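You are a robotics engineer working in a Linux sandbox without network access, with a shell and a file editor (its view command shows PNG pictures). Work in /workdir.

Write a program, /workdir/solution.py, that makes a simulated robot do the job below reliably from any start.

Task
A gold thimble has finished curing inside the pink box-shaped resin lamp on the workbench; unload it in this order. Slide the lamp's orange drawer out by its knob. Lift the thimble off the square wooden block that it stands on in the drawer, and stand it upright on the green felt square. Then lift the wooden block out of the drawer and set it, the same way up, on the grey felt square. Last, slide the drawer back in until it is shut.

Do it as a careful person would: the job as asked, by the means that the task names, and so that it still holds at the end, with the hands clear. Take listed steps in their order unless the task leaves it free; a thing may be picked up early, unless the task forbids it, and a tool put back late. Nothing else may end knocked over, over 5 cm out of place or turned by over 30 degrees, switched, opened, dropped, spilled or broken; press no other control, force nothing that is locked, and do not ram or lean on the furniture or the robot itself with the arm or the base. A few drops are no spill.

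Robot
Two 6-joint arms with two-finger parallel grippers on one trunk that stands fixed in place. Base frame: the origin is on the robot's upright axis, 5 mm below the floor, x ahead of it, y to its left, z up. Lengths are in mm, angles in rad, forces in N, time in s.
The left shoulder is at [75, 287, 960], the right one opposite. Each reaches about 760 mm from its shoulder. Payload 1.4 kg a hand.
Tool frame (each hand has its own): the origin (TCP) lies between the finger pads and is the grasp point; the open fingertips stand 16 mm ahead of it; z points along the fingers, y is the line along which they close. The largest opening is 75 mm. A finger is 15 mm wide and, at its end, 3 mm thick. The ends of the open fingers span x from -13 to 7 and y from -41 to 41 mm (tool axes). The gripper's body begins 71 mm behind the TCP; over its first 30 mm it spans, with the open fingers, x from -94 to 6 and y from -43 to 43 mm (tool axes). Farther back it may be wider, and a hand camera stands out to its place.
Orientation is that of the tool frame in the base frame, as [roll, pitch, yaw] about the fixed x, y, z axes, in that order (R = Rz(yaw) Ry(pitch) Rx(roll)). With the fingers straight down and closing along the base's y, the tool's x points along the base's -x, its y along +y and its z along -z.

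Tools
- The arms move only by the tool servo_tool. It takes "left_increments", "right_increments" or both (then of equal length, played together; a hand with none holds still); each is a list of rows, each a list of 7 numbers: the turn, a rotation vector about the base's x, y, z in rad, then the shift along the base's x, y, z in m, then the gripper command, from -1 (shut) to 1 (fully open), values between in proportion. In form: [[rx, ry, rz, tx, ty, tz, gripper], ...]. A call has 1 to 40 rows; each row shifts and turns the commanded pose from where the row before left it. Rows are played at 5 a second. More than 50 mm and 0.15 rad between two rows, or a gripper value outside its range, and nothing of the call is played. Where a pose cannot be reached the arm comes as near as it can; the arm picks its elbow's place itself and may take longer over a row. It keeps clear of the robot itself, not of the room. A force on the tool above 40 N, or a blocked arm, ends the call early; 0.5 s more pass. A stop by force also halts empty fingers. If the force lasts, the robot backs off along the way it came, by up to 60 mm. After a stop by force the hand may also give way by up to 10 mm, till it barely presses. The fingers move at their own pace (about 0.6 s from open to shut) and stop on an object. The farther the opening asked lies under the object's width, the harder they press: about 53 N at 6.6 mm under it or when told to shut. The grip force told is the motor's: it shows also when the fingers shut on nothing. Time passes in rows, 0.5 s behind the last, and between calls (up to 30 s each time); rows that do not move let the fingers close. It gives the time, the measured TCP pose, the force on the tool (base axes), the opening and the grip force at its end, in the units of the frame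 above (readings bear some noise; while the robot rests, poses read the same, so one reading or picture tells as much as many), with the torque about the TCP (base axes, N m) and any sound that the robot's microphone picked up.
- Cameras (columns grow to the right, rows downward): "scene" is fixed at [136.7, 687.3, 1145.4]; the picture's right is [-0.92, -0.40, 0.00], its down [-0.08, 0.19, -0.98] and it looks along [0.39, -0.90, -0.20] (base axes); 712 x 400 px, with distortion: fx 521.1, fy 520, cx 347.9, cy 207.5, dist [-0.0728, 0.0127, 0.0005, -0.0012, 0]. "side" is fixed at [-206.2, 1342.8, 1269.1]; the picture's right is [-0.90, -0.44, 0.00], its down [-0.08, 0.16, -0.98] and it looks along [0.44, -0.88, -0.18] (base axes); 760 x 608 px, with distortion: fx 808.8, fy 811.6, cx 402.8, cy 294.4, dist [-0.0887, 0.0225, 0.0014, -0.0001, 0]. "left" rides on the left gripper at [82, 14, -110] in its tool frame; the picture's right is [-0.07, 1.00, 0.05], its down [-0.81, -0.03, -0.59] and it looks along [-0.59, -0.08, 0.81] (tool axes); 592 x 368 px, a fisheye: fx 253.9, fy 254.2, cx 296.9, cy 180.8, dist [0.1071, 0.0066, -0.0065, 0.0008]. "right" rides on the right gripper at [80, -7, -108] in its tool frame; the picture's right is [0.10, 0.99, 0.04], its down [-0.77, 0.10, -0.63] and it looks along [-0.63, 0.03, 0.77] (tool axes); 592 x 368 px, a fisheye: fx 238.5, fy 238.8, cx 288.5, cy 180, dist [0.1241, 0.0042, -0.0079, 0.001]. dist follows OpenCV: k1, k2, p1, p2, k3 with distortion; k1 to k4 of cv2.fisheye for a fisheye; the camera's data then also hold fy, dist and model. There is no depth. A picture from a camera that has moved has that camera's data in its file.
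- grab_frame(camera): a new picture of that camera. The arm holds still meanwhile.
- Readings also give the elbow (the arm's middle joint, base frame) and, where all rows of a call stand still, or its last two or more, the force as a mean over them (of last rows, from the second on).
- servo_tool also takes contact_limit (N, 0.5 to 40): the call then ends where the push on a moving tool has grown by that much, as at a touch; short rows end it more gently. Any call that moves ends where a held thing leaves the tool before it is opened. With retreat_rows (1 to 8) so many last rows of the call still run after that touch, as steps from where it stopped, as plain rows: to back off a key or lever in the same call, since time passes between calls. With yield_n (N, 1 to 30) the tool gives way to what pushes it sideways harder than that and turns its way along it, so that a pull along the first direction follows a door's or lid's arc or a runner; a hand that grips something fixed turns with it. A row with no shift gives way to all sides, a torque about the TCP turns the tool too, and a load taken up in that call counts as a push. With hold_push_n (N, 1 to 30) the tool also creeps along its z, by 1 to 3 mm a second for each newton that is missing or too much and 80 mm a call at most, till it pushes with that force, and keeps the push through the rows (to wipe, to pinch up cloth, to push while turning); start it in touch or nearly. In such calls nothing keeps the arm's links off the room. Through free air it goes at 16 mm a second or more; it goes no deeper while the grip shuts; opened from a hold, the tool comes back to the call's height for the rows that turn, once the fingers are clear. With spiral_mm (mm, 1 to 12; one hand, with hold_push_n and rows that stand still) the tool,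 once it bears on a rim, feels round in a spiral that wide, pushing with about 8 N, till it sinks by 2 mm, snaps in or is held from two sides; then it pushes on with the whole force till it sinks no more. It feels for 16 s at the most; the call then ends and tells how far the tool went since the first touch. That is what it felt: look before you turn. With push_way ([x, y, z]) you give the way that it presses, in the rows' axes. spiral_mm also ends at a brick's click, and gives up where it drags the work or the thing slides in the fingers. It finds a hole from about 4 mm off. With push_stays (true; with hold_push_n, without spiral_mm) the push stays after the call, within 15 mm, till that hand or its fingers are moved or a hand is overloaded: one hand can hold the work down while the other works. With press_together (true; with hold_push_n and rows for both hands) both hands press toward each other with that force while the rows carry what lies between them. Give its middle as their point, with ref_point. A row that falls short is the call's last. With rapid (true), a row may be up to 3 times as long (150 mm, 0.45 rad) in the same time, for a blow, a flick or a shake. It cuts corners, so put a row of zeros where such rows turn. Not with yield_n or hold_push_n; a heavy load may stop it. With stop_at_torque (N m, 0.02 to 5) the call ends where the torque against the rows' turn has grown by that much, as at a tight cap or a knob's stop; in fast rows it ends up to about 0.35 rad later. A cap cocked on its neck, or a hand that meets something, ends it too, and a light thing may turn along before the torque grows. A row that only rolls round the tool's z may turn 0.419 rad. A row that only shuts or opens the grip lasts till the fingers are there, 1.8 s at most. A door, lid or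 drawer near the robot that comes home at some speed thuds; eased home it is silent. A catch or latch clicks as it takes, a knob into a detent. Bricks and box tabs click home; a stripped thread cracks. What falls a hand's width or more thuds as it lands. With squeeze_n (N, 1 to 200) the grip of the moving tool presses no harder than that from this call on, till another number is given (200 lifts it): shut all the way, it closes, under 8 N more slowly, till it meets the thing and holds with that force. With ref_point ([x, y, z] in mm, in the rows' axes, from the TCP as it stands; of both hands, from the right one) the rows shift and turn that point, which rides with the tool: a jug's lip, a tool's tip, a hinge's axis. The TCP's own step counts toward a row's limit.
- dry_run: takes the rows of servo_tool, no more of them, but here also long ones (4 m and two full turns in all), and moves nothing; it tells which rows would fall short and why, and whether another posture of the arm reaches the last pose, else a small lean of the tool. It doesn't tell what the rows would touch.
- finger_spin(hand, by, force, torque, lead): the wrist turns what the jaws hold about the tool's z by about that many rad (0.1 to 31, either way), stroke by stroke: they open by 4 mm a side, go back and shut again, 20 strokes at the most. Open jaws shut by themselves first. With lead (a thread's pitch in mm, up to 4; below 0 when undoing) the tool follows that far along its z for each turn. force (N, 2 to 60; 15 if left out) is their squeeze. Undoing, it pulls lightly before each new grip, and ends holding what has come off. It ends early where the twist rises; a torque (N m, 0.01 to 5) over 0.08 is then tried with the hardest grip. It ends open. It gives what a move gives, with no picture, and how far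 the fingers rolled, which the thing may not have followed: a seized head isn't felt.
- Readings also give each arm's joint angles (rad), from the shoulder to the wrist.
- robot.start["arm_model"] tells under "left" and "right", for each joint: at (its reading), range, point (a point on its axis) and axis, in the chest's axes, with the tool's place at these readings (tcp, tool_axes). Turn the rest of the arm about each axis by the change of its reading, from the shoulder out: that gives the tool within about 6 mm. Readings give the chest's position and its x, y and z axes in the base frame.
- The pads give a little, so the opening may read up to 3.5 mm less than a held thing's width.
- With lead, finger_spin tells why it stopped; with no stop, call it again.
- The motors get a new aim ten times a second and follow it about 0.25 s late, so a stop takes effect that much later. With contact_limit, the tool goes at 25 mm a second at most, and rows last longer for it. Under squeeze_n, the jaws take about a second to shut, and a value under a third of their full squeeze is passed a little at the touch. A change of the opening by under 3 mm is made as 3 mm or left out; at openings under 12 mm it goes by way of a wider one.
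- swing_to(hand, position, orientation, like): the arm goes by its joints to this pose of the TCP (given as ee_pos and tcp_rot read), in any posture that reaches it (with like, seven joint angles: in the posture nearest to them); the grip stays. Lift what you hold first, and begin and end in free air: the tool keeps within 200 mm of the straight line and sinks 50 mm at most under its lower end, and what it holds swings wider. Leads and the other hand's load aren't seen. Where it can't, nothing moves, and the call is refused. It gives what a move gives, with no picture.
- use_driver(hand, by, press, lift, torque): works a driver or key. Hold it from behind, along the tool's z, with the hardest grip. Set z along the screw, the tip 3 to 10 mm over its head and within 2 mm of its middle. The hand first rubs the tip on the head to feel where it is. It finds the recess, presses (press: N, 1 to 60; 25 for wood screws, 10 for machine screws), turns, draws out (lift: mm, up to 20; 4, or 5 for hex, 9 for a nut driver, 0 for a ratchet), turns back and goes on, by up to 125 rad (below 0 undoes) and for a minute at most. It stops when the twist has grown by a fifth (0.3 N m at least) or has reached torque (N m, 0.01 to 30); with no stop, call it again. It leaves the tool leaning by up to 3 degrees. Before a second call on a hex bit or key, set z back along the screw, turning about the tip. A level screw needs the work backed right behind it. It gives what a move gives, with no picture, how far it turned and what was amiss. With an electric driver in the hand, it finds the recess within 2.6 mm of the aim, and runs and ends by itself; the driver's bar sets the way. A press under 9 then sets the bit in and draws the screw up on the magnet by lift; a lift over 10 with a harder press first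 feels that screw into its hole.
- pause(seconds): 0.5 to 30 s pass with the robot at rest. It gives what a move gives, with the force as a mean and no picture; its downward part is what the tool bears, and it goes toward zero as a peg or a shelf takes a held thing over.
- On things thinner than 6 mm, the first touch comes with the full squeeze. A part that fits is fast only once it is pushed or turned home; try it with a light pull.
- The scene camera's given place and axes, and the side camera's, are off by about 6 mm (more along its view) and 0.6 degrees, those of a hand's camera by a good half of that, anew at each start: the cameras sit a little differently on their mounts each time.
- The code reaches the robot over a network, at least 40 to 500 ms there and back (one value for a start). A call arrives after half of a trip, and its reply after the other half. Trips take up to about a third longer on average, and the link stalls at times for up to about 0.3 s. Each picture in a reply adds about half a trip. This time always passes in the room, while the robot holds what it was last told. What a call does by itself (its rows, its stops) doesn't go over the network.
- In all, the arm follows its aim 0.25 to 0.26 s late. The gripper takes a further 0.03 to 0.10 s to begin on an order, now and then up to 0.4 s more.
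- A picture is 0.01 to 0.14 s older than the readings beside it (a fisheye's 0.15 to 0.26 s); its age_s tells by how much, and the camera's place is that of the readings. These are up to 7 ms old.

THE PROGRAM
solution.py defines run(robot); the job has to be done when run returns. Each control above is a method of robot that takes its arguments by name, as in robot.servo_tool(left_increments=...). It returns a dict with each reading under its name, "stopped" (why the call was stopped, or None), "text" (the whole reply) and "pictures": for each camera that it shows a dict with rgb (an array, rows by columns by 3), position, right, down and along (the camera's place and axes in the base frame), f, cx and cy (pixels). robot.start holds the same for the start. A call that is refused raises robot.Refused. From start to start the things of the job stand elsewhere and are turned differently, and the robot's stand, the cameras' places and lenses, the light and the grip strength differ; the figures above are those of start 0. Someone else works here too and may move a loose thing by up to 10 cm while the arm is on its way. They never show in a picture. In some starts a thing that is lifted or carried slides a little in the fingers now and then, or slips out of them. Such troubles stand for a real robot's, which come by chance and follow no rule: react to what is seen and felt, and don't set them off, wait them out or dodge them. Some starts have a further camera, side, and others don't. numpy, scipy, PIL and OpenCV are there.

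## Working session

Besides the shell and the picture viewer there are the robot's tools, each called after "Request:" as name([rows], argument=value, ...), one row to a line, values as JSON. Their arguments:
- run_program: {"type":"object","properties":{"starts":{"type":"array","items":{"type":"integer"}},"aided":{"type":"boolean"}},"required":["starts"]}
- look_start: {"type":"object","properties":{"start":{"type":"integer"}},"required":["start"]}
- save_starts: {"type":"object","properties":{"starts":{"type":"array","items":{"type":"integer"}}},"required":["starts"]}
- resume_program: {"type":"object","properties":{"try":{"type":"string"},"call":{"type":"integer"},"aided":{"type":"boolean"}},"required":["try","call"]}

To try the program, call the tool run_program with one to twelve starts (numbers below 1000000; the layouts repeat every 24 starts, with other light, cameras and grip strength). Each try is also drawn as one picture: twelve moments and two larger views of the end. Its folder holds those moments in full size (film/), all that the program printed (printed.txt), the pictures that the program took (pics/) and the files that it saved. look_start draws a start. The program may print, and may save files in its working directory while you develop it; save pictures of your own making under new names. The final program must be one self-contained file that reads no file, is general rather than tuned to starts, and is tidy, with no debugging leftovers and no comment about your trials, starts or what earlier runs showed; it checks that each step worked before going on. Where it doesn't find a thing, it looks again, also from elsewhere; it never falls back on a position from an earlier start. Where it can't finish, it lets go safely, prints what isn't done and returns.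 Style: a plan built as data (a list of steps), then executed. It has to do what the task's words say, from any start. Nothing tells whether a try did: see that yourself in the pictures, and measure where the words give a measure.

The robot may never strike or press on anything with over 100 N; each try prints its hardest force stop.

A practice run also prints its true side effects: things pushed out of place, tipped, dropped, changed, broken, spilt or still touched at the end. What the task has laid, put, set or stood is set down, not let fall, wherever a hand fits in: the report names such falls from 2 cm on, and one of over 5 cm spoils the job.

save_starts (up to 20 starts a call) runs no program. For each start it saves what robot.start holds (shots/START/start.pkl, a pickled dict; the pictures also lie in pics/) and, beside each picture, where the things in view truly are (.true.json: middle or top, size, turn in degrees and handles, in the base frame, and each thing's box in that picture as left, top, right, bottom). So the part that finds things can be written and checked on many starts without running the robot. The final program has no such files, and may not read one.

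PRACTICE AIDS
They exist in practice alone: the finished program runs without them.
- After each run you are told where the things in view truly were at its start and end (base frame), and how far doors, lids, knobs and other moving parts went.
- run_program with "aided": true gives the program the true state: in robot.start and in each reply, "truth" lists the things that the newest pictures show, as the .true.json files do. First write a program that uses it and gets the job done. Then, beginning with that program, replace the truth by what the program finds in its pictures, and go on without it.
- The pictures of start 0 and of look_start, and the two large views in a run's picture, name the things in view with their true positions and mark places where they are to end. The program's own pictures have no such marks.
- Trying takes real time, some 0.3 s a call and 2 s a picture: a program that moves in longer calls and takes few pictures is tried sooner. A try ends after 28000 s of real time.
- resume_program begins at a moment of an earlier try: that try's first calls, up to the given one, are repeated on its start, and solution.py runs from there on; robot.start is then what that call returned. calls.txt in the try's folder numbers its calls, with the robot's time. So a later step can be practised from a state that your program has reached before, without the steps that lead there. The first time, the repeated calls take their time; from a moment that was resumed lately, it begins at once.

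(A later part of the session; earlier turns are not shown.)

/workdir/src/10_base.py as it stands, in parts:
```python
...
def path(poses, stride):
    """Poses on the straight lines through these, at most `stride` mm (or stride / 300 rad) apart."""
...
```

```bash
cd /workdir && cat src/60_job.py
```

```text
# ---------------------------------------------------------------- the steps

# Places for the left hand to look from, mirrored for the right: position, pitch, yaw.
LOOKOUTS = [((380, 240, 1050), 30, -35), ((400, 200, 1050), 45, -20), ((330, 170, 1050), 18, -10)]
OUT_OF_THE_WAY = ((370, 390, 1050), 25, 10)
SAFE_HEIGHT, CARRY_HEIGHT, VIEW_HEIGHT = 135, 82, 170   # over the bench: hands, carried things, a searching camera
STEADY_FORCE = 18                                       # N
BENDING = [0.5, 1, 1, 3, 2, 1]                          # degrees by which a load may put the joints off their readings
SHUT = 1.5
ATTEMPTS = 6


class Job:
    """The steps of the job. Each checks its outcome and raises Failed if it did not come about."""

    def __init__(self, robot):
        readings = dict(robot.start)
        self.left, self.right = Arm(robot, "left", readings), Arm(robot, "right", readings)
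        self.scene = Scene(robot, {"left": self.left, "right": self.right})
        self.rested_at, self.taken_at = None, {}

    # moving

    def hand(self, arm):
        return self.scene.pose(arm.name)

    def joints_near(self, arm, goal):
        """Joint readings for a pose, with the fingers raised as far as it takes to reach there."""
        hinge = unit(np.cross(goal.position - arm.shoulder, Z))
        for lean in range(0, 51, 2):
            leaning = Pose(goal.position, turn(hinge * lean * DEG) @ goal.axes)
            joints = self.scene.joints_for(arm, leaning, elbow_bend=0.42)
            if joints is not None:
                return joints
        raise Failed(f"the {arm.name} hand cannot reach there")

    def go(self, arm, *goals, stride=25):
        arm.move([self.joints_near(arm, goal) for goal in goals], stride)

    def settle(self, arm, goal):
        """Go the last millimetres, and again if the joints stick short of the pose or slip past it."""
        self.go(arm, goal, stride=4)
        for beyond in (0, 6):
            miss = goal.position - self.hand(arm).position
            if np.linalg.norm(miss) > 3:
                self.go(arm, goal.moved(miss.clip(-beyond, beyond)), stride=4)

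    def park(self, arm, place=LOOKOUTS[0]):
        """Raise a hand clear of everything and take it to one of its waiting places."""
        (x, y, z), pitch, yaw = place
        start, goal = self.hand(arm), Pose((x, y * arm.side, z), hand_axes(pitch, yaw * arm.side))
        rise = max(0, self.scene.belief["bench"][0] + SAFE_HEIGHT - start.position[2])
        if arm.name not in self.scene.carrier.values():
            arm.asked_opening = WIDE_OPEN
        self.go(arm, start.moved(Z * rise - X * rise / 4), goal, stride=30)
        arm.trim(self.joints_near(arm, goal))

    def approach(self, arm, name, goal, standoffs):
        """Come up to a pose in a thing's frame, looking again from each stand-off (back, up)."""
        scene = self.scene
        for back, up in standoffs:
            for _ in range(3):
                aim = scene.pose(name) @ goal
                self.go(arm, stand_off(aim, back, up), stride=20)
                self.see(arm, name, "drawer", "lamp", FELTS.get(name))
                if name in FELTS and name not in scene.found:
                    raise Failed(f"the {name} has not been seen yet")
                if np.linalg.norm((scene.pose(name) @ goal).position - aim.position) < 25:
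                    break
                if (back, up) != standoffs[0]:
                    raise Failed(f"the {name} has moved")
        aim, start = scene.pose(name) @ goal, self.hand(arm)
        self.go(arm, aim.toward(start, min(0.5, 8 / np.linalg.norm(aim.position - start.position))), stride=7)
        scene.look(arm)
        if np.linalg.norm((scene.pose(name) @ goal).position - self.hand(arm).position) > 20:
            raise Failed(f"the hand did not get to the {name}")
        self.settle(arm, scene.pose(name) @ goal)

    def holding(self, arm, name):
        low, high = GRIPS[name]["widths"]
        return low < arm.read("grip_width") < high

    def check_hold(self, arm, name):
        if not self.holding(arm, name):
            raise Failed(f"the {name} is not between the fingers")

    def close_on(self, arm, name):
        arm.grip(0, squeeze_n=GRIPS[name]["squeeze"])
        if abs(arm.read("grip_width") - NEST_RIM_WIDTH) < 5:
            arm.grip(WIDE_OPEN)
            self.settle(arm, self.hand(arm).moved(Z * 8))
            arm.grip(0)
        self.check_hold(arm, name)

    # looking

    def see(self, arm, *names):
        """Take a picture, which has to show at least one of these things."""
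        if self.scene.look(arm).sighted.isdisjoint(names):
            raise Failed(f"the {names[0]} is not to be seen")

    def survey(self, *needed):
        """Look from the free hands, from one place after another, till these things have been seen."""
        missing = set(needed)
        for lookout in LOOKOUTS:
            for arm in (self.left, self.right):
                if arm.name not in self.scene.carrier.values():
                    self.park(arm, lookout)
                    missing -= self.scene.look(arm).sighted
                    if lookout is not LOOKOUTS[0]:
                        self.park(arm)
            if not missing:
                return
        raise Failed("not found: " + ", ".join(sorted(missing)))

    def nearer_arm(self, spot):
        return min(self.scene.arms.values(), key=lambda arm: np.linalg.norm(spot - arm.shoulder))

    def look_down(self, arm, spot, swing):
        """Look at a spot from as low over it as there is room for the hand and a clear view for its camera."""
        scene, solids, outward = self.scene, Solids(self.scene), (spot - arm.shoulder) * (X + Y)
        foot = arm.shoulder * (X + Y) + unit(outward) * np.clip(np.linalg.norm(outward) - 20, 280, 560)
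        axes = hand_axes(15, heading(outward) + swing)
        for height in solids.bench + np.arange(90, 170, 10):
            pose = scene.pose(arm.name, joints=self.joints_near(arm, Pose(foot + Z * height, axes)))
            crowded = solids.crowding(arm, pose.moved(-10 * Z), 100, [])[0]
            if not crowded and (pose @ arm.camera_place)[2] > solids.bench + VIEW_HEIGHT:
                break
        self.go(arm, pose)
        return scene.look(arm)

    def examine(self, name, spot):
        """Look round a spot from three sides; if the thing shows from all of them, note how it lies."""
        scene, arm, votes = self.scene, self.nearer_arm(spot), []
        for swing, radius in ((0, 50), (-40, 15), (40, 15)):
            scores, poses = zip(*self.look_down(arm, spot, swing).guesses(name, spot, radius))
            if max(scores) < 0.75 * CLEARLY_SEEN[name]:
                break
            votes.append(scores)
            spot = poses[np.argmax(scores)].position
        self.park(arm)
        if len(votes) < 3 or np.mean(votes, 0).max() < CLEARLY_SEEN[name]:
            return False
        pose = poses[np.mean(votes, 0).argmax()]
        scene.put(name, scene.landing(name, pose.position, -Z, 0)[1], pose, [5, 5, 2, 2, 2, 10])
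        scene.found.add(name)
        scene.lost.discard(name)
        return True

    def search(self, name):
        """Find a lost thing: where it was last, or else wherever the lookouts show something like it."""
        self.scene.lost.add(name)
        last = self.scene.pose(name).position
        if self.examine(name, last):
            return
        for lookout, arm in product(LOOKOUTS, (self.left, self.right)):
            self.park(arm, lookout)
            score, pose = max(self.scene.look(arm).guesses(name, last, 130), key=lambda guess: guess[0])
            self.park(arm)
            if score > 0.75 * CLEARLY_SEEN[name] and self.examine(name, pose.position):
                return
        raise Failed(f"the {name} is not to be found")

    # the drawer

    def steady_lamp(self):
        """Hold the lamp down with the left hand, since it stands loose."""
        scene, arm = self.scene, self.left
        arm.asked_opening = 0
        self.approach(arm, "lamp", plan_rest(scene, arm), [(80, 45), (10, 16)])
        height = arm.pose().position[2]
        arm.press(-Z * 2)
        if arm.pose().position[2] < height - 12:
            raise Failed("the hand does not rest on the lamp")
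        arm.press(-Z * STEADY_FORCE)
        scene.loosen("left joints", BENDING)
        scene.look(arm)
        self.rested_at = scene.relative(arm.name, "lamp").position

    def take_knob(self, opening, present):
        """Get a grasp on the knob that suits the way to this opening."""
        arm, grasp = self.right, plan_knob_grasp(self.scene, self.right, opening, present)
        if grasp is not present:
            if present:
                self.let_go(arm)
            arm.asked_opening = GRIPS["knob"]["opening"]
            self.approach(arm, "drawer", grasp, [(60, 60), (22, 22)])
            self.close_on(arm, "knob")
        return grasp

    def stroke(self, length, stride):
        """Draw the held knob out by about this much; gives how far the drawer is seen to have gone."""
        scene, arm = self.scene, self.right
        slide, hand, lamp = scene.slide, self.hand(arm), scene.pose("lamp")
        arm.play([arm.command.moved(-length * lamp.axes[:, 0])], stride)
        drawn = (hand.position - self.hand(arm).position) @ lamp.axes[:, 0]
        scene.belief = scene.belief.reset("slide", slide + drawn, abs(drawn) / 2 + 1)
        scene.loosen("lamp", [abs(drawn) / 2, 3, 2])
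        self.see(arm, "drawer")
        scene.look(self.left)
        self.check_hold(arm, "knob")
        if np.linalg.norm(scene.relative(self.left.name, "lamp").position - self.rested_at) > 20:
            raise Failed("the lamp goes along with the drawer")
        return abs(scene.slide - slide)

    def slide_to(self, opening):
        sense = np.sign(opening - self.scene.slide)
        for longest in [25] + [40] * 9:
            way = sense * (opening - self.scene.slide)
            if way < 2:
                return
            self.stroke(sense * np.clip(way if way < 22 else way - 10, 4, longest), stride=6)
        raise Failed("the drawer does not slide")

    def ease_home(self):
        """Push the drawer in, slowly at the end, till it goes no farther."""
        self.slide_to(min(6, self.scene.slide))
        for _ in range(4):
            gone = self.stroke(-4 - max(self.scene.slide, 0), stride=0.6)
            if self.scene.slide < -0.5 or gone < 0.7 and self.scene.slide < SHUT:
                return

    def slide_drawer(self, *openings):
        """Take the knob and slide the drawer to these openings while the other hand steadies the lamp."""
        scene, arm, grasp = self.scene, self.right, None
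        self.steady_lamp()
        for opening in openings:
            grasp = self.take_knob(opening, grasp)
            if opening > 0:
                self.slide_to(opening)
            else:
                self.ease_home()
        self.let_go(arm)
        self.park(arm)
        self.let_go(self.left)
        scene.loosen("slide", 4)
        scene.loosen("lamp", [4, 3, 1])
        scene.look(self.left)
        self.park(self.left)
        scene.look(self.left)

    def open_drawer(self):
        self.slide_drawer(FULLY_OUT, plan_opening(self.scene, FELTS))
        if self.scene.slide < JUST_OUT - 6:
            raise Failed("the drawer is not out")

    def shut_drawer(self):
        self.slide_drawer(min(HALF_OUT, self.scene.slide), 0)
        if self.scene.slide > SHUT:
            raise Failed("the drawer is not shut")

    # the thimble and the block

    def pick(self, name):
        """Grasp a thing and lift it above the drawer's front."""
        scene = self.scene
        arm, grasp = plan_grasp(scene, name)
        self.park(self.right if arm is self.left else self.left, OUT_OF_THE_WAY)
        arm.asked_opening = GRIPS[name]["opening"]
        height = (scene.pose(name) @ grasp).position[2] - scene.belief["bench"][0]
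        self.go(arm, stand_off(scene.pose(name) @ grasp, 40, SAFE_HEIGHT + 10 - height))
        try:
            self.approach(arm, name, grasp, [(40, 75), (10, 36)])
            self.close_on(arm, name)
        except Failed:
            scene.lost.add(name)
            raise
        scene.put(name, arm.name, scene.pose(name), [2, 2, 2, 4, 4, 4])
        start = self.taken_at[name] = self.hand(arm)
        lift = scene.belief["bench"][0] + CARRY_HEIGHT - (scene.pose(name) @ SHAPES[name].points)[:, 2].min()
        self.go(arm, start.moved(Z * 20), start.moved(Z * lift - X * 8), stride=10)
        self.check_hold(arm, name)
        scene.look(arm)

    def place(self, name):
        """Carry the held thing to its felt, set it down there and draw the hand back."""
        scene, felt = self.scene, FELTS[name]
        arm = scene.arms[scene.carrier[name]]
        opening = min(WIDE_OPEN, arm.read("grip_width") + 14)
        for up, stride in ((CARRY_HEIGHT - PATCH[1][2], 18), (25, 6), (-3, 6)):
            aim = scene.pose(felt).position
            self.go(arm, plan_set_down(scene, arm, name, opening).moved(Z * up), stride=stride)
            self.check_hold(arm, name)
            if felt not in scene.look(arm).sighted and up > 0:
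                self.survey(felt)
            if np.linalg.norm(scene.pose(felt).position - aim) > 15:
                raise Failed(f"the {felt} has moved")
        arm.grip(opening)
        scene.put(name, "bench", scene.pose(name), [4, 4, 2, 4, 4, 4])
        self.go(arm, self.hand(arm).moved(Z * 40 - X * 8), stride=8)
        if name not in scene.look(arm).sighted or not self.on_felt(name):
            scene.lost.add(name)
        self.park(arm)
        scene.look(arm)

    def on_felt(self, name):
        pose = self.scene.relative(name, FELTS[name])
        return abs(pose.position[:2]).max() < 32 and pose.position[2] < 14 and pose.axes[2, 2] > np.cos(15 * DEG)

    def transfer(self, name):
        """Take a thing from wherever it is to its felt."""
        scene = self.scene
        if name in scene.lost:
            self.search(name)
        if scene.carrier[name] not in scene.arms:
            opening = plan_opening(scene, [name])
            if scene.slide > opening + 6 or scene.carrier[name] == "drawer" and scene.slide < JUST_OUT - 8:
                self.slide_drawer(opening)
            self.pick(name)
        self.place(name)
        if name in scene.lost:
            self.search(name)
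        if not self.on_felt(name):
            raise Failed(f"the {name} does not stand on the {FELTS[name]}")

    def centre(self, name):
        """If the open drawer kept a thing off its felt's middle, push the drawer half in and move the thing there."""
        scene = self.scene
        if name in scene.lost or np.linalg.norm(scene.relative(name, FELTS[name]).position - Z * PATCH[1][2]) > 15:
            if scene.slide > HALF_OUT + 10:
                self.slide_drawer(HALF_OUT)
            self.transfer(name)

    def confirm(self, name):
        """See that a thing still stands on its felt, and put it back if not."""
        scene = self.scene
        if scene.carrier[name] not in scene.arms:
            arm = self.nearer_arm(scene.pose(name).position)
            sighted = self.look_down(arm, scene.pose(name).position, 0).sighted
            self.park(arm)
            if name not in sighted or not self.on_felt(name):
                self.search(name)
        if not self.on_felt(name):
            self.transfer(name)

    # after trouble

    def let_go(self, arm):
        """Take a hand off whatever it presses on or grips."""
        if arm.resting_joints is not None:
            arm.press(np.zeros(3))
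            self.scene.loosen(f"{arm.name} joints", BENDING)
        elif arm.asked_opening == 0:
            arm.grip(arm.read("grip_width") + 19)
        self.go(arm, stand_off(self.hand(arm), 15, 35), stride=10)

    def withdraw(self, arm, keep):
        """Get a hand clear. What it still holds is kept aloft, or else put back where it was taken."""
        scene = self.scene
        for name in [name for name in scene.carrier if scene.carrier[name] == arm.name]:
            arm.grip(0)
            if self.holding(arm, name):
                rise = scene.belief["bench"][0] + CARRY_HEIGHT - scene.pose(name).position[2]
                self.go(arm, self.hand(arm).moved(Z * rise), stride=10)
                if keep:
                    return
                self.go(arm, self.taken_at[name].moved(Z * 70), self.taken_at[name], stride=8)
            scene.put(name, "bench", scene.pose(name), 1)
            scene.lost.add(name)
        if self.hand(arm).position[2] < scene.belief["bench"][0] + SAFE_HEIGHT:
            self.let_go(arm)
        self.park(arm)
        scene.loosen("slide", 5)
        scene.look(arm)


PLAN = [
    ("find the lamp and the felts", Job.survey, ("drawer", "green felt", "grey felt")),
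    ("slide the drawer out", Job.open_drawer, ()),
    ("stand the thimble on the green felt", Job.transfer, ("thimble",)),
    ("set the block on the grey felt", Job.transfer, ("block",)),
    ("see that the block does not overhang its felt", Job.centre, ("block",)),
    ("slide the drawer shut", Job.shut_drawer, ()),
    ("see that the thimble still stands on its felt", Job.confirm, ("thimble",)),
    ("see that the block is still on its felt", Job.confirm, ("block",)),
]


def succeeds(robot, words, step, *arguments):
    try:
        step(*arguments)
    except (Failed, robot.Refused) as trouble:
        print(f"Trouble with '{words}': {trouble}")
        return False
    return True


def run(robot):
    job = Job(robot)
    for index, (words, step, arguments) in enumerate(PLAN):
        for attempt in range(1, ATTEMPTS + 1):
            if succeeds(robot, words, step, job, *arguments):
                print(f"Done: {words}")
                break
            for arm in (job.right, job.left):
                succeeds(robot, f"get the {arm.name} hand clear", job.withdraw, arm, attempt < ATTEMPTS)
        else:
            print("Not done: " + "; ".join(entry[0] for entry in PLAN[index:]))
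            return
```

```bash
cd /workdir && python3 - <<'E'
from PIL import Image, ImageDraw
import glob,os
fs=[f for f in sorted(glob.glob('runs/026_start1034/pics/*_right.png')) if 88<=int(os.path.basename(f)[:3])<=136]
print(fs)
W,H=592,368
im=Image.new('RGB',(W*3,H*((len(fs)+2)//3)))
for i,f in enumerate(fs):
    p=Image.open(f).convert('RGB'); ImageDraw.Draw(p).text((5,5),os.path.basename(f),fill=(255,255,0))
    im.paste(p,((i%3)*W,(i//3)*H))
im.save('/tmp/m1034.png'); print(im.size)
E
```

```text
['runs/026_start1034/pics/090_right.png', 'runs/026_start1034/pics/092_right.png', 'runs/026_start1034/pics/095_right.png', 'runs/026_start1034/pics/100_right.png', 'runs/026_start1034/pics/102_right.png', 'runs/026_start1034/pics/105_right.png', 'runs/026_start1034/pics/107_right.png', 'runs/026_start1034/pics/111_right.png', 'runs/026_start1034/pics/113_right.png', 'runs/026_start1034/pics/118_right.png', 'runs/026_start1034/pics/120_right.png', 'runs/026_start1034/pics/122_right.png', 'runs/026_start1034/pics/127_right.png', 'runs/026_start1034/pics/134_right.png']
(1776, 1840)
```

View /tmp/m1034.png

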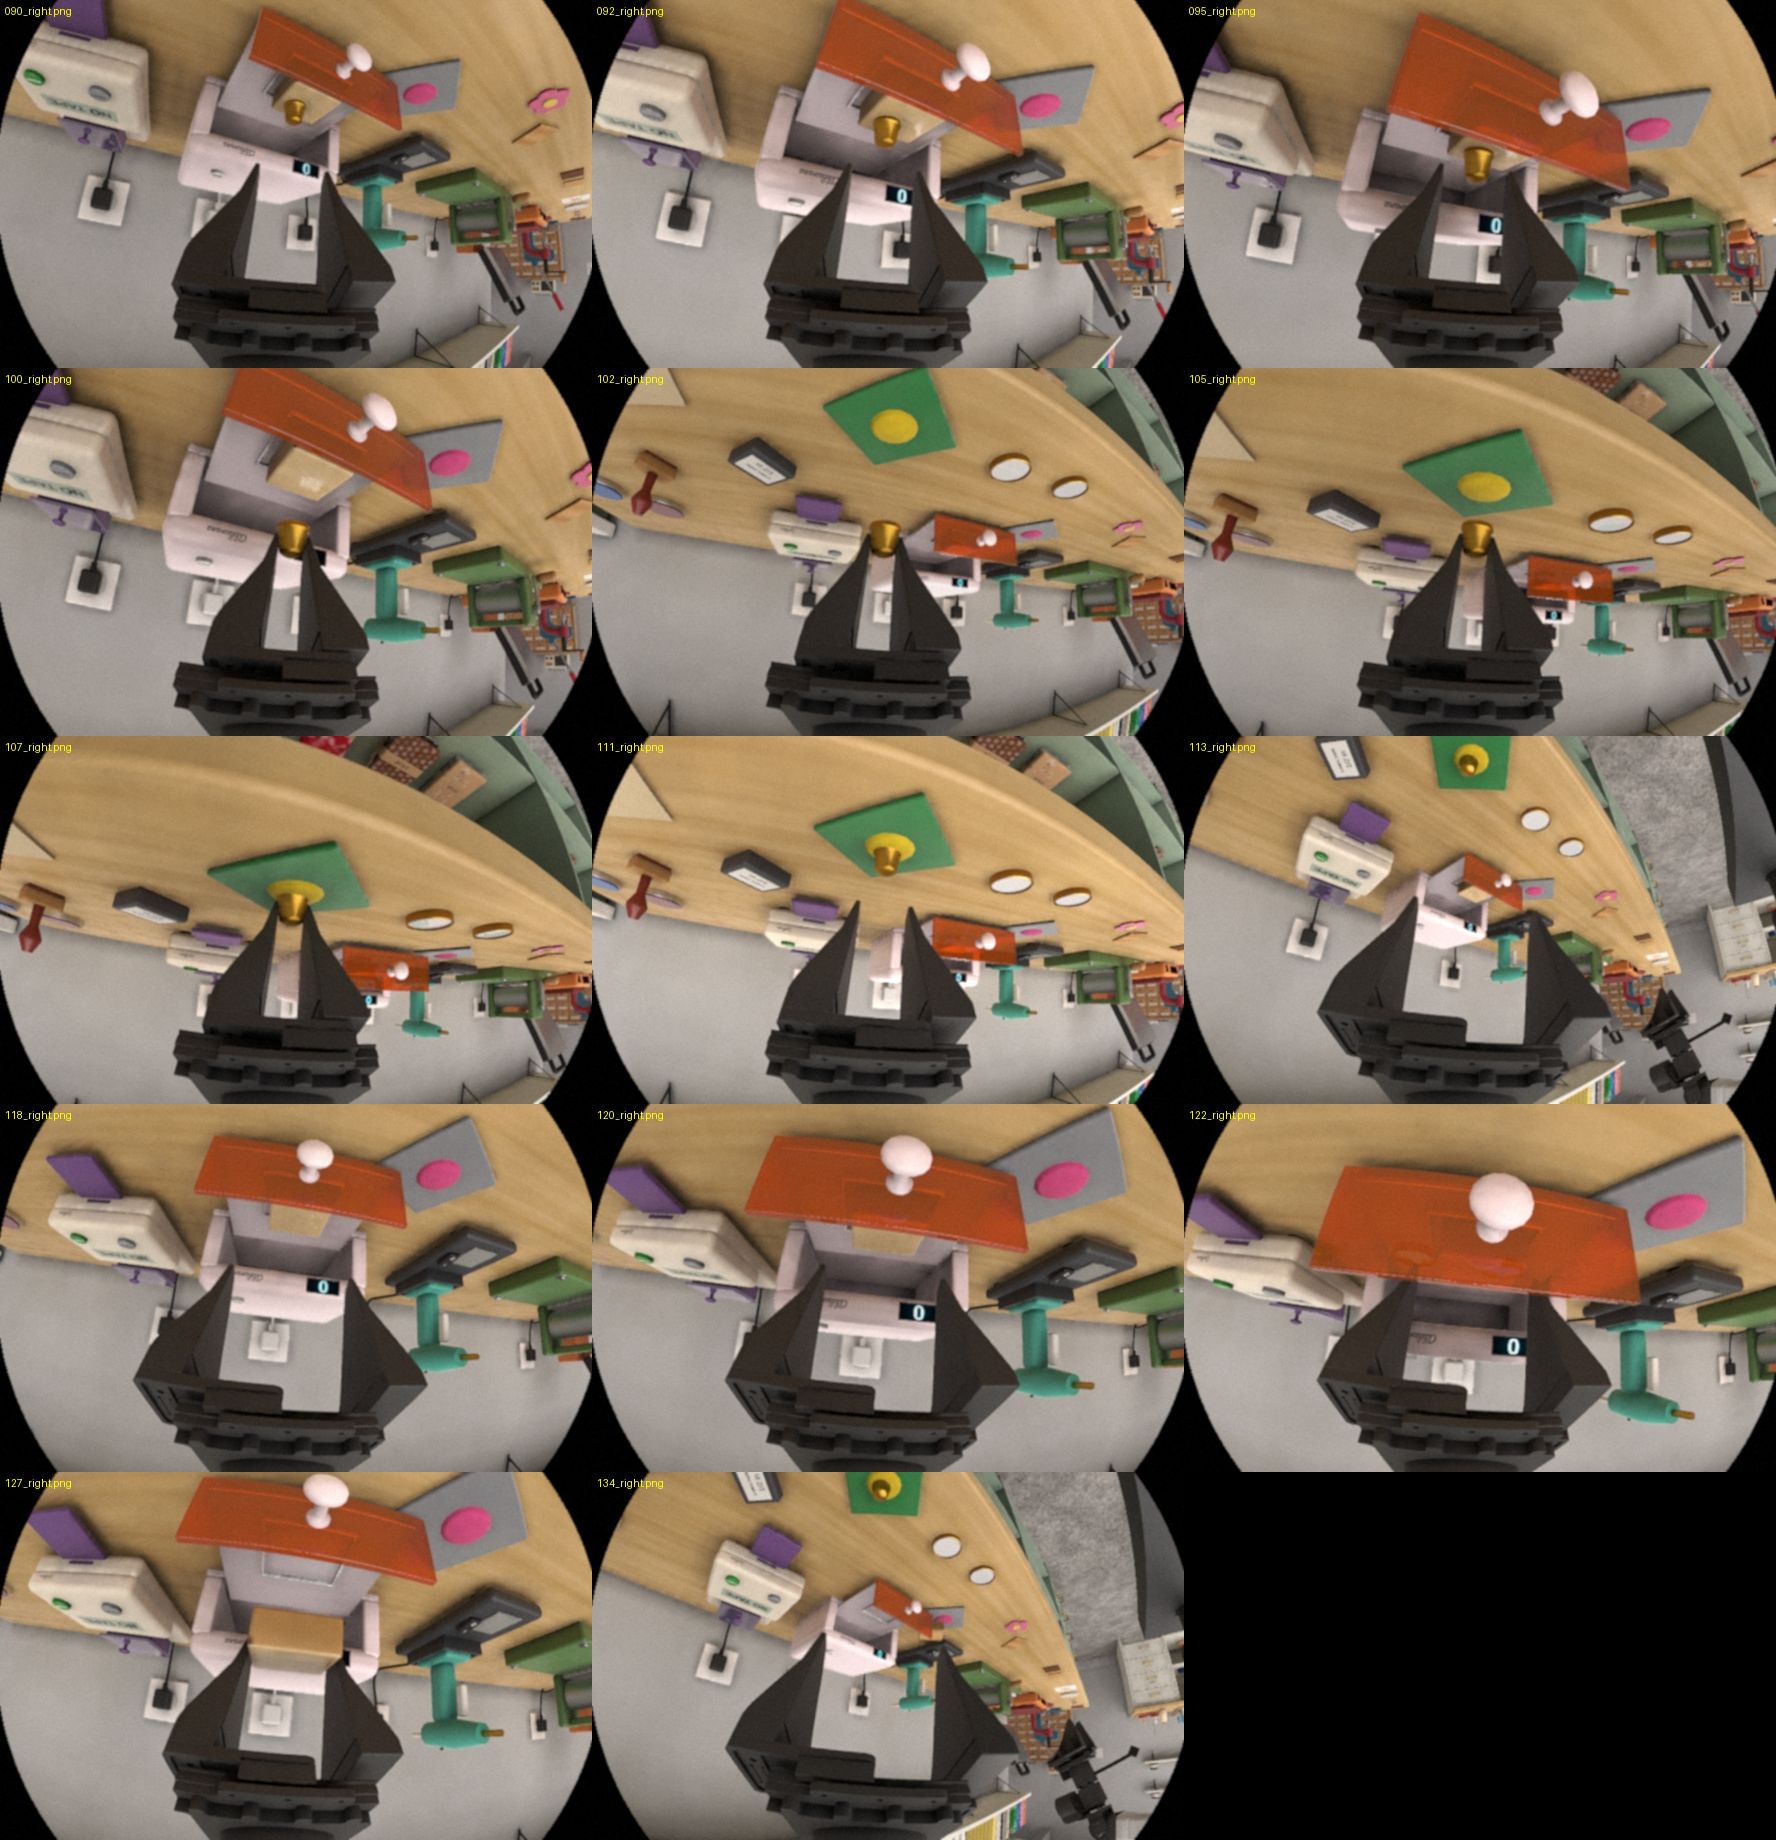

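```bash
cd /workdir && cat src/20_picture.py src/30_arm.py src/50_plan.py
```

```text
# ---------------------------------------------------------------- pictures

def grown(mask, by):
    kernel = cv2.getStructuringElement(cv2.MORPH_ELLIPSE, (2 * by + 1, 2 * by + 1))
    return cv2.dilate(mask.view(np.uint8), kernel).view(bool)


def closed(mask, by):
    return ~grown(~grown(mask, by), by)


def regions(mask, least, most=12):
    """The largest connected parts of a mask."""
    _, labels, stats, _ = cv2.connectedComponentsWithStats(mask.view(np.uint8), connectivity=4)
    areas = stats[1:, cv2.CC_STAT_AREA]
    return [labels == i + 1 for i in np.argsort(-areas)[:most] if areas[i] >= least]


class Picture:
    """A frame of a hand's fisheye camera. It gives outlines: rays to edge points with their outward ways."""

    def __init__(self, data, tool):
        axes = Rotation.from_matrix(np.array([data["right"], data["down"], data["along"]], float).T).as_matrix()
        self.mount = tool.inverse() @ Pose(data["position"], axes)
        self.lens = np.array([[data["f"], 0, data["cx"]], [0, data["fy"], data["cy"]], [0, 0, 1]], float)
        self.dist = np.array(data["dist"], float)
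        self.rgb = cv2.GaussianBlur(np.asarray(data["rgb"], np.float32), (0, 0), 0.7)
        self.light = self.rgb.mean(2)
        hues = -np.diff(np.log(self.rgb + 6), axis=2)
        lit = hues[self.light >= np.median(self.light) / 2 + 10]
        white = np.median(lit[abs(lit[:, 1] - np.percentile(lit[:, 1], 12)) < 0.08], 0)
        self.red, self.yellow = red, yellow = np.moveaxis(hues - white, 2, 0)
        self.wood = (self.light > 40) & (abs(red - 0.17) < 0.15) & (abs(yellow - 0.45) < 0.28)
        wood_red, wood_yellow, self.bright = np.median(np.dstack([red, yellow, self.light])[self.wood], 0)
        self.dark = (self.light < 0.5 * self.bright) & (abs(red - 0.08) < 0.3) & (abs(yellow - 0.15) < 0.35)
        self.orange = closed((red > 0.38) & (yellow > 0.1) & (red + yellow > 0.75), 2)
        rich = (yellow > wood_yellow + 0.26) & (red > -0.1) & (red < 0.45)
        warm = red > 0.03 + wood_red / 2 + 0.085 * yellow
        self.gold, self.lemon = rich & warm, rich & ~warm
        self.add_mirroring_gold(rich)

    def add_mirroring_gold(self, rich):
        """On the felt's yellow dot the gold takes on the dot's hue, but stays duller."""
        glow = self.rgb[..., 1] - self.rgb[..., 2]
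        for region in regions(rich, 100):
            if self.lemon[region].mean() > 0.3:
                dull = region & (self.gold | (glow < 0.72 * np.percentile(glow[region & self.lemon], 75)))
                self.gold |= closed(~closed(~dull, 2), 7) & region

    def pixels(self, points):
        """Pixels of points that are given in the camera's axes."""
        off = np.hypot(points[:, 0], points[:, 1]) + 1e-9
        angle = np.arctan2(off, points[:, 2])
        radius = angle * np.polyval(np.r_[self.dist[::-1], 1], np.minimum(angle, 1.4) ** 2)
        return points[:, :2] * (radius / off)[:, None] @ self.lens[:2, :2] + self.lens[:2, 2]

    def rays(self, pixels):
        """Unit rays, in the camera's axes, through pixels."""
        flat = cv2.fisheye.undistortPoints(pixels.reshape(-1, 1, 2), self.lens, self.dist).reshape(-1, 2)
        return unit(np.c_[flat, np.ones(len(flat))])

    def covered(self, points):
        """Mask of what a convex body, given in the camera's axes, covers."""
        mask = np.zeros(self.light.shape, np.uint8)
        loop = points[silhouette(points)]
        rim = np.vstack([loop + share * (np.roll(loop, 1, 0) - loop) for share in (0, 0.25, 0.5, 0.75)])
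        if rim[:, 2].min() > 0:
            cv2.fillConvexPoly(mask, cv2.convexHull(self.pixels(rim).round().astype(np.int32)), 1)
        return mask.view(bool)

    def outline(self, mask, hidden, holes=False, channels=(0, 1, 2)):
        """Sub-pixel outline of a region, without the points next to something that may hide it."""
        found = [np.zeros((0, 2, 3))]
        steps = np.arange(-3, 3.01, 0.5)
        mode = cv2.RETR_LIST if holes else cv2.RETR_EXTERNAL
        for contour in cv2.findContours(mask.astype(np.uint8), mode, cv2.CHAIN_APPROX_NONE)[0]:
            if len(contour) < 14:
                continue
            points = gaussian_filter1d(contour[:, 0].astype(float), 1.5, axis=0, mode="wrap")
            along = unit(np.roll(points, -1, 0) - np.roll(points, 1, 0))[::2]
            points, outward = points[::2], np.c_[-along[:, 1], along[:, 0]]
            probes = (points[:, None] + outward[:, None] * steps[:, None]).transpose(2, 0, 1)[::-1]
            colour = np.stack([map_coordinates(self.rgb[..., c], probes, order=1, mode="nearest")
                               for c in channels], -1)
            change = colour[:, -1] - colour[:, 0]
            slope = np.maximum(np.einsum("psc,pc->ps", np.diff(colour, axis=1), unit(change)), 0) ** 3
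            shift = slope @ (steps[1:] - 0.25) / (slope.sum(1) + 1e-9)
            keep = (np.sqrt((change ** 2).mean(1)) > 8) & (abs(shift) < 2.2)
            keep &= (points > 3).all(1) & (points + 4 < mask.shape[::-1]).all(1)
            keep &= map_coordinates(hidden.view(np.uint8), probes[:, :, -1], order=0, mode="nearest") == 0
            points = points + outward * shift[:, None]
            rays = self.rays(points)
            found.append(np.stack([rays, unit(self.rays(points + outward) - rays)], 1)[keep])
        return np.vstack(found)

    @cached_property
    def creases(self):
        """For eight directions, how plainly an edge runs that way through each pixel, from 0 to 1."""
        down, right = np.gradient(cv2.GaussianBlur(np.log(self.rgb + 10), (0, 0), 0.8), axis=(0, 1))
        slopes = np.array([np.sqrt(((down * np.cos(angle) - right * np.sin(angle)) ** 2).mean(2))
                           for angle in np.arange(8) * np.pi / 8])
        excess = (slopes - np.roll(slopes, 4, 0)).clip(0)
        return np.where(grown(self.orange | self.dark, 2), 0.2, excess / (excess + 0.03))

    def block_scores(self, positions, axes):
        """For poses of the block in the camera's axes, how plainly its edges show around wooden faces."""
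        points = positions[:, None] + np.vstack([BLOCK_EDGES.reshape(-1, 3), BLOCK_INSIDE]) @ axes.transpose(0, 2, 1)
        pixels = self.pixels(points.reshape(-1, 3)).reshape(len(points), -1, 2)
        framed = pixels.clip(0, np.array(self.light.shape[::-1]) - 1)
        columns, rows = np.moveaxis(framed.round().astype(int), 2, 0)
        along = np.gradient(pixels[:, :60].reshape(-1, 12, 5, 2), axis=2).reshape(-1, 60, 2)
        directions = (np.arctan2(along[..., 1], along[..., 0]) * 8 / np.pi).round().astype(int) % 8
        strengths = self.creases[directions, rows[:, :60], columns[:, :60]].reshape(-1, 12, 5).mean(2)
        eye, middles = -np.einsum("nc,nca->na", positions, axes), BLOCK_EDGES.mean(1)
        facing = ((eye[:, None] - middles) * np.round(middles - middles.mean(0)) > 0).any(2)
        wooden = (self.wood | self.gold | self.orange)[rows[:, 60:], columns[:, 60:]].mean(1)
        return (strengths * facing).sum(1) / facing.sum(1).clip(1) * wooden * (framed == pixels).all((1, 2))

    def felts(self, name, hidden):
        """Outlines that may be the green or the grey felt: a coloured dot ringed by that cloth."""
        if name == "green felt":
            dots, cloth, dimmest = self.lemon, (self.red < -0.15) & (self.yellow > 0.1), 0.2
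        else:
            dots = (self.red > 0.45) & (self.yellow < -0.12)
            cloth, dimmest = (abs(self.red) < 0.2) & (abs(self.yellow) < 0.17), 0.42
        for dot in regions(dots, 30):
            ring = grown(dot, 4) & ~grown(dot, 2)
            if cloth[ring].mean() < 0.4:
                continue
            level = np.median(self.light[ring & cloth])
            whole = cloth & (self.light > 0.55 * level) & (self.light < 1.5 * level) | grown(dot, 2)
            for region in regions(whole, 40):
                if level > dimmest * self.bright and region[dot].any():
                    yield self.outline(region, hidden | self.dark | self.gold | self.orange)

    def displays(self, near):
        """Outlines that may be the lamp's display: a cyan digit on black."""
        digit = (self.red < -0.2) & (self.yellow < 0.02) & (self.light > 0.6 * self.bright)
        whole = (self.light < 0.55 * self.bright) & (self.red + self.yellow < -0.12) | grown(digit, 2)
        for region in regions(whole & near, 60, 3):
            if 0.02 < digit[region].mean() < 0.4:
                yield self.outline(region, self.dark)

    def drawers(self):
        """Outlines that may be the drawer's orange front, which a finger may cut in two."""
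        for region in regions(self.orange, 200, 4):
            joined = [part for part in regions(self.orange, 60) if (part & grown(region, 25)).any()]
            yield self.outline(np.any(joined, 0), self.dark, holes=True)


# ---------------------------------------------------------------- arms

FRICTION_LAG = np.array([4, 3, 2, 6, 6, 3]) * 1e-3      # rad by which a moving joint trails its command
LAG_BY_REACH = np.array([0, 16, 10, 0, 0, 0]) * 1e-6    # more of that for each mm that the arm reaches out
STIFFNESS = np.array([80, 80, 80, 10, 10, 10]) * 1e3    # N mm per rad
MOST_LEAD = 0.68                                        # rad, over all joints, by which a command may press
WIDE_OPEN = 75


class Chain:
    """Kinematics of one arm."""

    def __init__(self, model, chest):
        self.used = [i for i, (low, high) in enumerate(model["range"]) if high > low]
        self.rest, self.limits = np.array(model["at"])[self.used], np.array(model["range"])[self.used].T
        self.points = chest @ np.array(model["point"])[self.used]
        self.axes = unit(np.array(model["axis"])[self.used]) @ chest.axes.T
        self.tool = chest @ Pose(model["tcp"], Rotation.from_matrix(np.array(model["tool_axes"]).T).as_matrix())

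    def links(self, joints):
        """The tool's pose, and each joint's place and axis."""
        link, points, axes = Pose(), [], []
        for point, axis, angle in zip(self.points, self.axes, joints - self.rest):
            points.append(link @ point)
            axes.append(link.axes @ axis)
            spin = turn(axis * angle)
            link = link @ Pose(point - spin @ point, spin)
        return link @ self.tool, np.array(points), np.array(axes)

    def pose(self, joints):
        return self.links(joints)[0]

    def solve(self, goal, joints=(0, 0.8, 1.2, 0.5, 1.57, 0)):
        """Joint angles that come nearest to a pose, and whether they reach it."""
        for _ in range(25):
            tool, points, axes = self.links(joints)
            miss = np.r_[goal.position - tool.position, 200 * turn_between(tool.axes, goal.axes)]
            if np.linalg.norm(miss) < 0.05:
                break
            slopes = np.c_[np.cross(axes, tool.position - points), 200 * axes]
            change = slopes @ np.linalg.solve(slopes.T @ slopes + 25 * np.eye(6), miss)
            joints = np.clip(joints + change * min(1, 0.4 / abs(change).max()), *self.limits)
        return joints, np.linalg.norm(miss) < 0.5


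class Arm:
    """One arm as its motors read it. Its command leads the soft joints by their friction and load."""

    def __init__(self, robot, name, readings):
        self.robot, self.name, self.readings = robot, name, readings
        self.side = 1 if name == "left" else -1
        chest = Pose(readings["chest position"], np.array(readings["chest axes"], float).T)
        self.chain = Chain(readings["arm_model"][name], chest)
        self.shoulder = self.chain.points[0]
        self.command, self.asked_opening, self.resting_joints = self.pose(), WIDE_OPEN, None
        self.camera_place = self.pose().inverse() @ readings["pictures"][name]["position"]

    def read(self, what):
        return np.array(self.readings[f"{self.name}_{what}"], float)

    def pose(self):
        return Pose(self.read("ee_pos"), Rotation.from_euler("xyz", self.read("tcp_rot")).as_matrix())

    def joints(self):
        return self.chain.solve(self.pose(), self.read("joint angles")[self.chain.used])[0]

    def play(self, commands, stride=40, **options):
        """Lead the command through these poses."""
        poses = path([self.command] + list(commands), stride)
        grip = 2 * self.asked_opening / WIDE_OPEN - 1
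        rows = [np.r_[turn_between(a.axes, b.axes), (b.position - a.position) / 1000, grip].tolist()
                for a, b in zip(poses, poses[1:])]
        for first in range(0, len(rows), 40):
            reply = self.robot.servo_tool(**{f"{self.name}_increments": rows[first:first + 40]}, **options)
            self.readings.update(reply)
            if reply["stopped"]:
                self.command = self.pose()
                raise Failed(reply["stopped"])
        self.command = poses[-1]

    def move(self, goals, stride):
        """Go through free air, in straight lines at `stride` mm a row, to where the joints read these angles."""
        joints, commands = self.joints(), []
        lag = self.chain.solve(self.command, joints)[0] - joints
        for goal in goals:
            line = path([self.chain.pose(joints), self.chain.pose(goal)], stride)
            for pose, blend in zip(line[1:], np.linspace(joints, goal, len(line))[1:]):
                onward = self.chain.solve(Pose(pose.position, self.chain.pose(blend).axes), blend)[0]
                most = FRICTION_LAG + LAG_BY_REACH * np.linalg.norm((pose.position - self.shoulder)[:2])
                lag, joints = np.clip(lag + 2.5 * (onward - joints), -most, most), onward
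                commands.append(self.chain.pose(joints + lag))
        self.resting_joints = None
        self.play(commands)
        if np.linalg.norm(self.pose().position - self.command.position) > 50:
            self.command = self.pose()
            raise Failed(f"the {self.name} hand has stopped short")

    def trim(self, joints):
        """Correct the reckoned command if a move through free air has ended far from these joint angles."""
        goal, pose = self.chain.pose(joints), self.pose()
        shift, spin = pose.position - goal.position, turn_between(goal.axes, pose.axes)
        if np.linalg.norm(shift) > 5 or np.linalg.norm(spin) > 1.5 * DEG:
            self.command = Pose(self.command.position + shift, turn(spin) @ self.command.axes)

    def press(self, force):
        """Let the fingertips, where they rest, bear on something with this force."""
        if self.resting_joints is None:
            self.resting_joints = self.joints()
        tool, points, axes = self.chain.links(self.resting_joints)
        lead = np.cross(axes, tool @ FINGERTIP - points) @ force / STIFFNESS
        strained = self.resting_joints + lead / max(1, abs(lead).sum() / MOST_LEAD)
        present = self.chain.solve(self.command, self.resting_joints)[0]
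        count = int(abs(strained - present).sum() / 0.07) + 2
        self.play(map(self.chain.pose, np.linspace(present, strained, count)[1:]))

    def grip(self, opening, **options):
        self.asked_opening = min(opening, WIDE_OPEN)
        self.play([self.command] * 5, **options)


# ---------------------------------------------------------------- choosing hand poses

FELTS = {"thimble": "green felt", "block": "grey felt"}
# For each thing: the opening to come with, the grip in N, and the widths at which the fingers may stop on it.
GRIPS = {
    "thimble": dict(opening=40, squeeze=20, widths=(7, 25)),
    "block": dict(opening=WIDE_OPEN, squeeze=30, widths=(43, 56)),
    "knob": dict(opening=40, squeeze=35, widths=(16, 25)),
}
HALF_OUT, JUST_OUT, FULLY_OUT = 50, 88, 100
# Boxes to keep out of, each with the frame that it is given in, and the points that have to keep out of them.
KNOB_ROOM = (KNOB - (6, 32, 14), KNOB + (20, 32, 10))
LEFT_OF_LAMP, RIGHT_OF_LAMP = ([-45, 170, 0], [200, 400, 150]), ([-10, -400, 0], [200, -125, 70])
SOLIDS = [("lamp", HOUSING), ("lamp", LEFT_OF_LAMP), ("lamp", RIGHT_OF_LAMP), ("bench", BENCH),
          ("drawer", FRONT_PLATE), ("drawer", KNOB_ROOM), ("drawer", TRAY),
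          ("thimble", ([-9, -9, 0], [9, 9, 23])), ("block", BLOCK)]
HULLS = {"thimble": lathe([(10, 2), (9, 10), (7, 20)], 12),
         "block": np.mgrid[-25:26:10, -25:26:10, 2:25:22].reshape(3, -1).T}
FINGER_END = np.linspace([(-7, 0, 15), (-7, 2.6, 15)], [(6, 0, 16), (6, 2.6, 16)], 4)
FINGER_ROOT = np.linspace([(-85, 0, -66), (-85, 20, -66)], [(6, 0, -66), (6, 22, -66)], 4)
FINGER_SKIN = np.linspace(FINGER_END, FINGER_ROOT, 14).reshape(-1, 3)
GRIPPER_BODY = np.mgrid[-94:7:20, -43:44:43, -101:-70:30].reshape(3, -1).T
CAMERA_RADIUS = 20
CLUTTER_HEIGHT = 9
TOO_COSTLY = 400


def tightness(room):
    return 2 * (6 - room).clip(0) ** 2


class Solids:
    """Boxes to keep clear of: the known things, the fingers' room at the knob, and the bench beside the lamp."""

    def __init__(self, scene):
        self.boxes = [(name, scene.pose(name).inverse(), low, high) for name, (low, high) in SOLIDS]
        self.bench = scene.belief["bench"][0]

    def room(self, points, shifts, apart):
        """For each shift of a set of points, its distance to the nearest solid except those named."""
        nearest = np.full(len(shifts), np.inf)
        for name, inverse, low, high in self.boxes:
            if name not in apart:
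                local = inverse @ (shifts[:, None] + points)
                outside = np.maximum(low - local, local - high)
                distances = np.linalg.norm(outside.clip(0), axis=2) + outside.max(2).clip(max=0)
                nearest = np.minimum(nearest, distances.min(1))
        return nearest

    def crowding(self, arm, pose, opening, apart, shifts=np.zeros((1, 3))):
        """For each shift of a hand, the cost of its fingers, body and camera coming near to other things."""
        finger, camera = FINGER_SKIN + Y * opening / 2, pose @ [arm.camera_place]
        rooms = [self.room(pose @ np.vstack([finger, finger * (1, -1, 1)]), shifts, apart + ["bench"]),
                 self.room(pose @ GRIPPER_BODY, shifts, apart) - 7,
                 self.room(camera, shifts, apart) - CAMERA_RADIUS,
                 (camera + shifts)[:, 2] - self.bench - CLUTTER_HEIGHT - CAMERA_RADIUS]
        return sum(map(tightness, rooms))


def cheapest(options, weigh):
    """The outcome of the best of (cost, ...) options; `weigh` gives an option's further cost and its outcome."""
    least, best = TOO_COSTLY, None
    for cost, *option in sorted(options, key=lambda entry: entry[0]):
        if cost < least:
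            further, outcome = weigh(*option)
            if cost + further < least:
                least, best = cost + further, outcome
    if best is None:
        raise Failed("no hand can get there")
    return best


def strain(scene, arm, *poses):
    """A cost that rules out poses which an arm does not reach with ease."""
    return TOO_COSTLY * any(scene.joints_for(arm, pose, elbow_bend=0.52) is None for pose in poses)


def bearing(arm, position):
    return heading(position - arm.shoulder)


def fingertips_at(position, axes):
    return Pose(position - axes @ FINGERTIP, axes)


def stand_off(pose, back, up):
    """A hand's pose drawn back and up, without moving along the line on which the fingers close."""
    ahead = unit(np.cross(pose.axes[:, 1], Z))
    return pose.moved(np.cross(ahead, pose.axes[:, 1]) * up - ahead * back)


def plan_opening(scene, names):
    """How far the drawer may stay out without being in the way of these things on their felts."""
    opening = FULLY_OUT
    for name, (low, high) in product(names, (FRONT_PLATE, KNOB_ROOM)):
        ahead, aside, _ = scene.relative(FELTS[name], "lamp").position
        radius = HULLS[name][:, 0].max() - 2
        if abs(aside) < high[1] + radius:
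            opening = min(opening, low[0] - ahead - radius)
    return max(opening, JUST_OUT)


def plan_rest(scene, arm):
    """Where, in the lamp's frame, the steadying hand rests: on the front left of the top, far from the start key."""
    lamp, spot = scene.pose("lamp"), np.array([55, 40, HOUSING[1][2]])
    yaw = min(-28, bearing(arm, lamp @ spot) - heading(lamp.axes[:, 0]))

    def weigh(rest):
        return strain(scene, arm, lamp @ rest, lamp @ rest.moved(Z * 20)), rest

    return cheapest([(pitch, fingertips_at(spot, hand_axes(pitch, yaw))) for pitch in range(42, 88, 3)], weigh)


def knob_holds():
    """Ways to take the knob, rolled away from the steadying hand, as (cost, hand pose in the drawer's frame)."""
    for pitch, roll, yaw in product(range(37, 78, 3), (28, 36, 46), range(-16, 25, 8)):
        axes = turn(Z * yaw * DEG) @ turn(X * roll * DEG) @ hand_axes(pitch, 0)
        yield abs(pitch - 46) + abs(roll - 36) / 3 + abs(yaw), Pose(KNOB - 6 * axes[:, 2], axes)


def plan_knob_grasp(scene, arm, opening, present):
    """The grasp with which to slide the drawer to an opening; the present one, if there is one and it will do."""
    lamp, solids = scene.pose("lamp"), Solids(scene)
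    stroke = -np.outer(np.linspace(min(scene.slide, opening) - 6, max(scene.slide, opening), 8), lamp.axes[:, 0])
    apart = ["drawer"] + [name for name in scene.carrier if scene.carrier[name] == "drawer"]

    def weigh(grasp):
        crowded = solids.crowding(arm, lamp @ grasp, GRIPS["knob"]["opening"], apart, stroke).max()
        return crowded + strain(scene, arm, lamp @ grasp.moved(X * 10)), grasp

    return cheapest([*knob_holds(), *[(-15, present)] * bool(present)], weigh)


def holds(name, thing, straight):
    """Ways to take a thing, as (cost, hand pose), for an arm that comes from this direction."""
    if name == "block":
        facing = heading(thing.axes[:, 0])
        for quarter, skew, short, pitch in product(range(4), (0, 6, 12), (0, 5, 10), range(18, 64, 3)):
            swing = (facing + 90 * quarter - straight + 180) % 360 - 180
            yaw = straight + swing - skew * np.sign(swing)
            tips = thing.position + turn(Z * yaw * DEG) @ (4 - short, 0, 12)
            if abs(swing) < 70:
                yield abs(pitch - 36) + skew + short / 2 + abs(swing) / 10, fingertips_at(tips, hand_axes(pitch, yaw))
    elif thing.axes[2, 2] > 0.7:
        for swing, pitch in product(range(-45, 46, 15), range(18, 64, 3)):
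            tips = thing.position + turn(Z * (straight + swing) * DEG) @ ((pitch - 43) / 4, 0, 4.5)
            yield abs(pitch - 36) + abs(swing) / 5, fingertips_at(tips, hand_axes(pitch, straight + swing))
    else:
        for sense, roll, pitch in product((1, -1), (0, -16, 16), range(-36, 57, 4)):
            axes = turn(thing.axes[:, 2] * roll * DEG) @ hand_axes(pitch, heading(sense * thing.axes[:, 2]))
            depth = (7 - 6.5 * abs(np.sin(pitch * DEG))) / np.cos(pitch * DEG)
            too_flat = abs(pitch + sense * LYING_TILT - 8) - 42
            cost = too_flat if too_flat < 30 else 60 + abs(pitch - 30) / 4
            yield cost + abs(roll), Pose(thing @ (Z * 12) + axes[:, 2] * (depth - FINGERTIP[2]), axes)


def plan_grasp(scene, name):
    """The arm and its grasp, in the thing's frame, with which a thing can be taken to its felt."""
    thing, target, solids = scene.pose(name), scene.pose(FELTS[name]).position, Solids(scene)
    apart = [name] + ["block"] * bool(thing.position[2] > scene.pose("block").position[2] + 20)

    def weigh(arm, grasp):
        cost = (strain(scene, arm, grasp, grasp.moved(Z * 40))
                or solids.crowding(arm, grasp, GRIPS[name]["opening"], apart)[0])
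        return cost, (arm, thing.inverse() @ grasp)

    arms = [arm for arm in scene.arms.values()
            if not strain(scene, arm, fingertips_at(target + Z * 30, hand_axes(52, bearing(arm, target))))]
    return cheapest([(cost + np.linalg.norm(target - arm.shoulder) / 20, arm, grasp) for arm in arms
                     for cost, grasp in holds(name, thing, bearing(arm, thing.position))], weigh)


def plan_set_down(scene, arm, name, opening):
    """The hand's pose that stands the held thing as near to its felt's middle as the drawer allows.

    A thimble that was taken lying and cannot be turned upright is laid down so that the next grasp can do it.
    """
    top, solids = scene.pose(FELTS[name]) @ (Z * PATCH[1][2]), Solids(scene)
    grasp = scene.relative(arm.name, name)
    straight = bearing(arm, top) - heading(np.cross(grasp.axes[:, 1], Z))
    shifts = lathe([(radius, 0) for radius in range(0, 31, 3)], 16)[15:]

    def weigh(swing, lean):
        axes = turn(Z * (straight + swing) * DEG) @ turn(grasp.axes[:, 1] * lean * DEG)
        stand = Pose(top + Z * 9 * abs(np.sin(lean * DEG)) - 10 * axes[:, 2] * (X + Y), axes)
        if strain(scene, arm, stand @ grasp, stand.moved(Z * 30) @ grasp):
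            return TOO_COSTLY, None
        costs = (np.linalg.norm(shifts, axis=1) + solids.crowding(arm, stand @ grasp, opening, [name], shifts)
                 + tightness(solids.room(stand @ HULLS[name], shifts, [name, "bench"])))
        still_to_do = (100 + 40 * axes[:, 2] @ unit(top - arm.shoulder)) * (abs(lean) == LYING_TILT)
        return costs.min() + still_to_do, stand.moved(shifts[costs.argmin()]) @ grasp

    leans = [*range(-30, 31, 5), LYING_TILT, -LYING_TILT] if name == "thimble" else [0, 5, 10]
    return cheapest([(abs(swing) / 10 + (swing / 30) ** 2 + abs(lean), swing, lean)
                     for swing, lean in product(range(-135, 136, 15), leans)], weigh)
```

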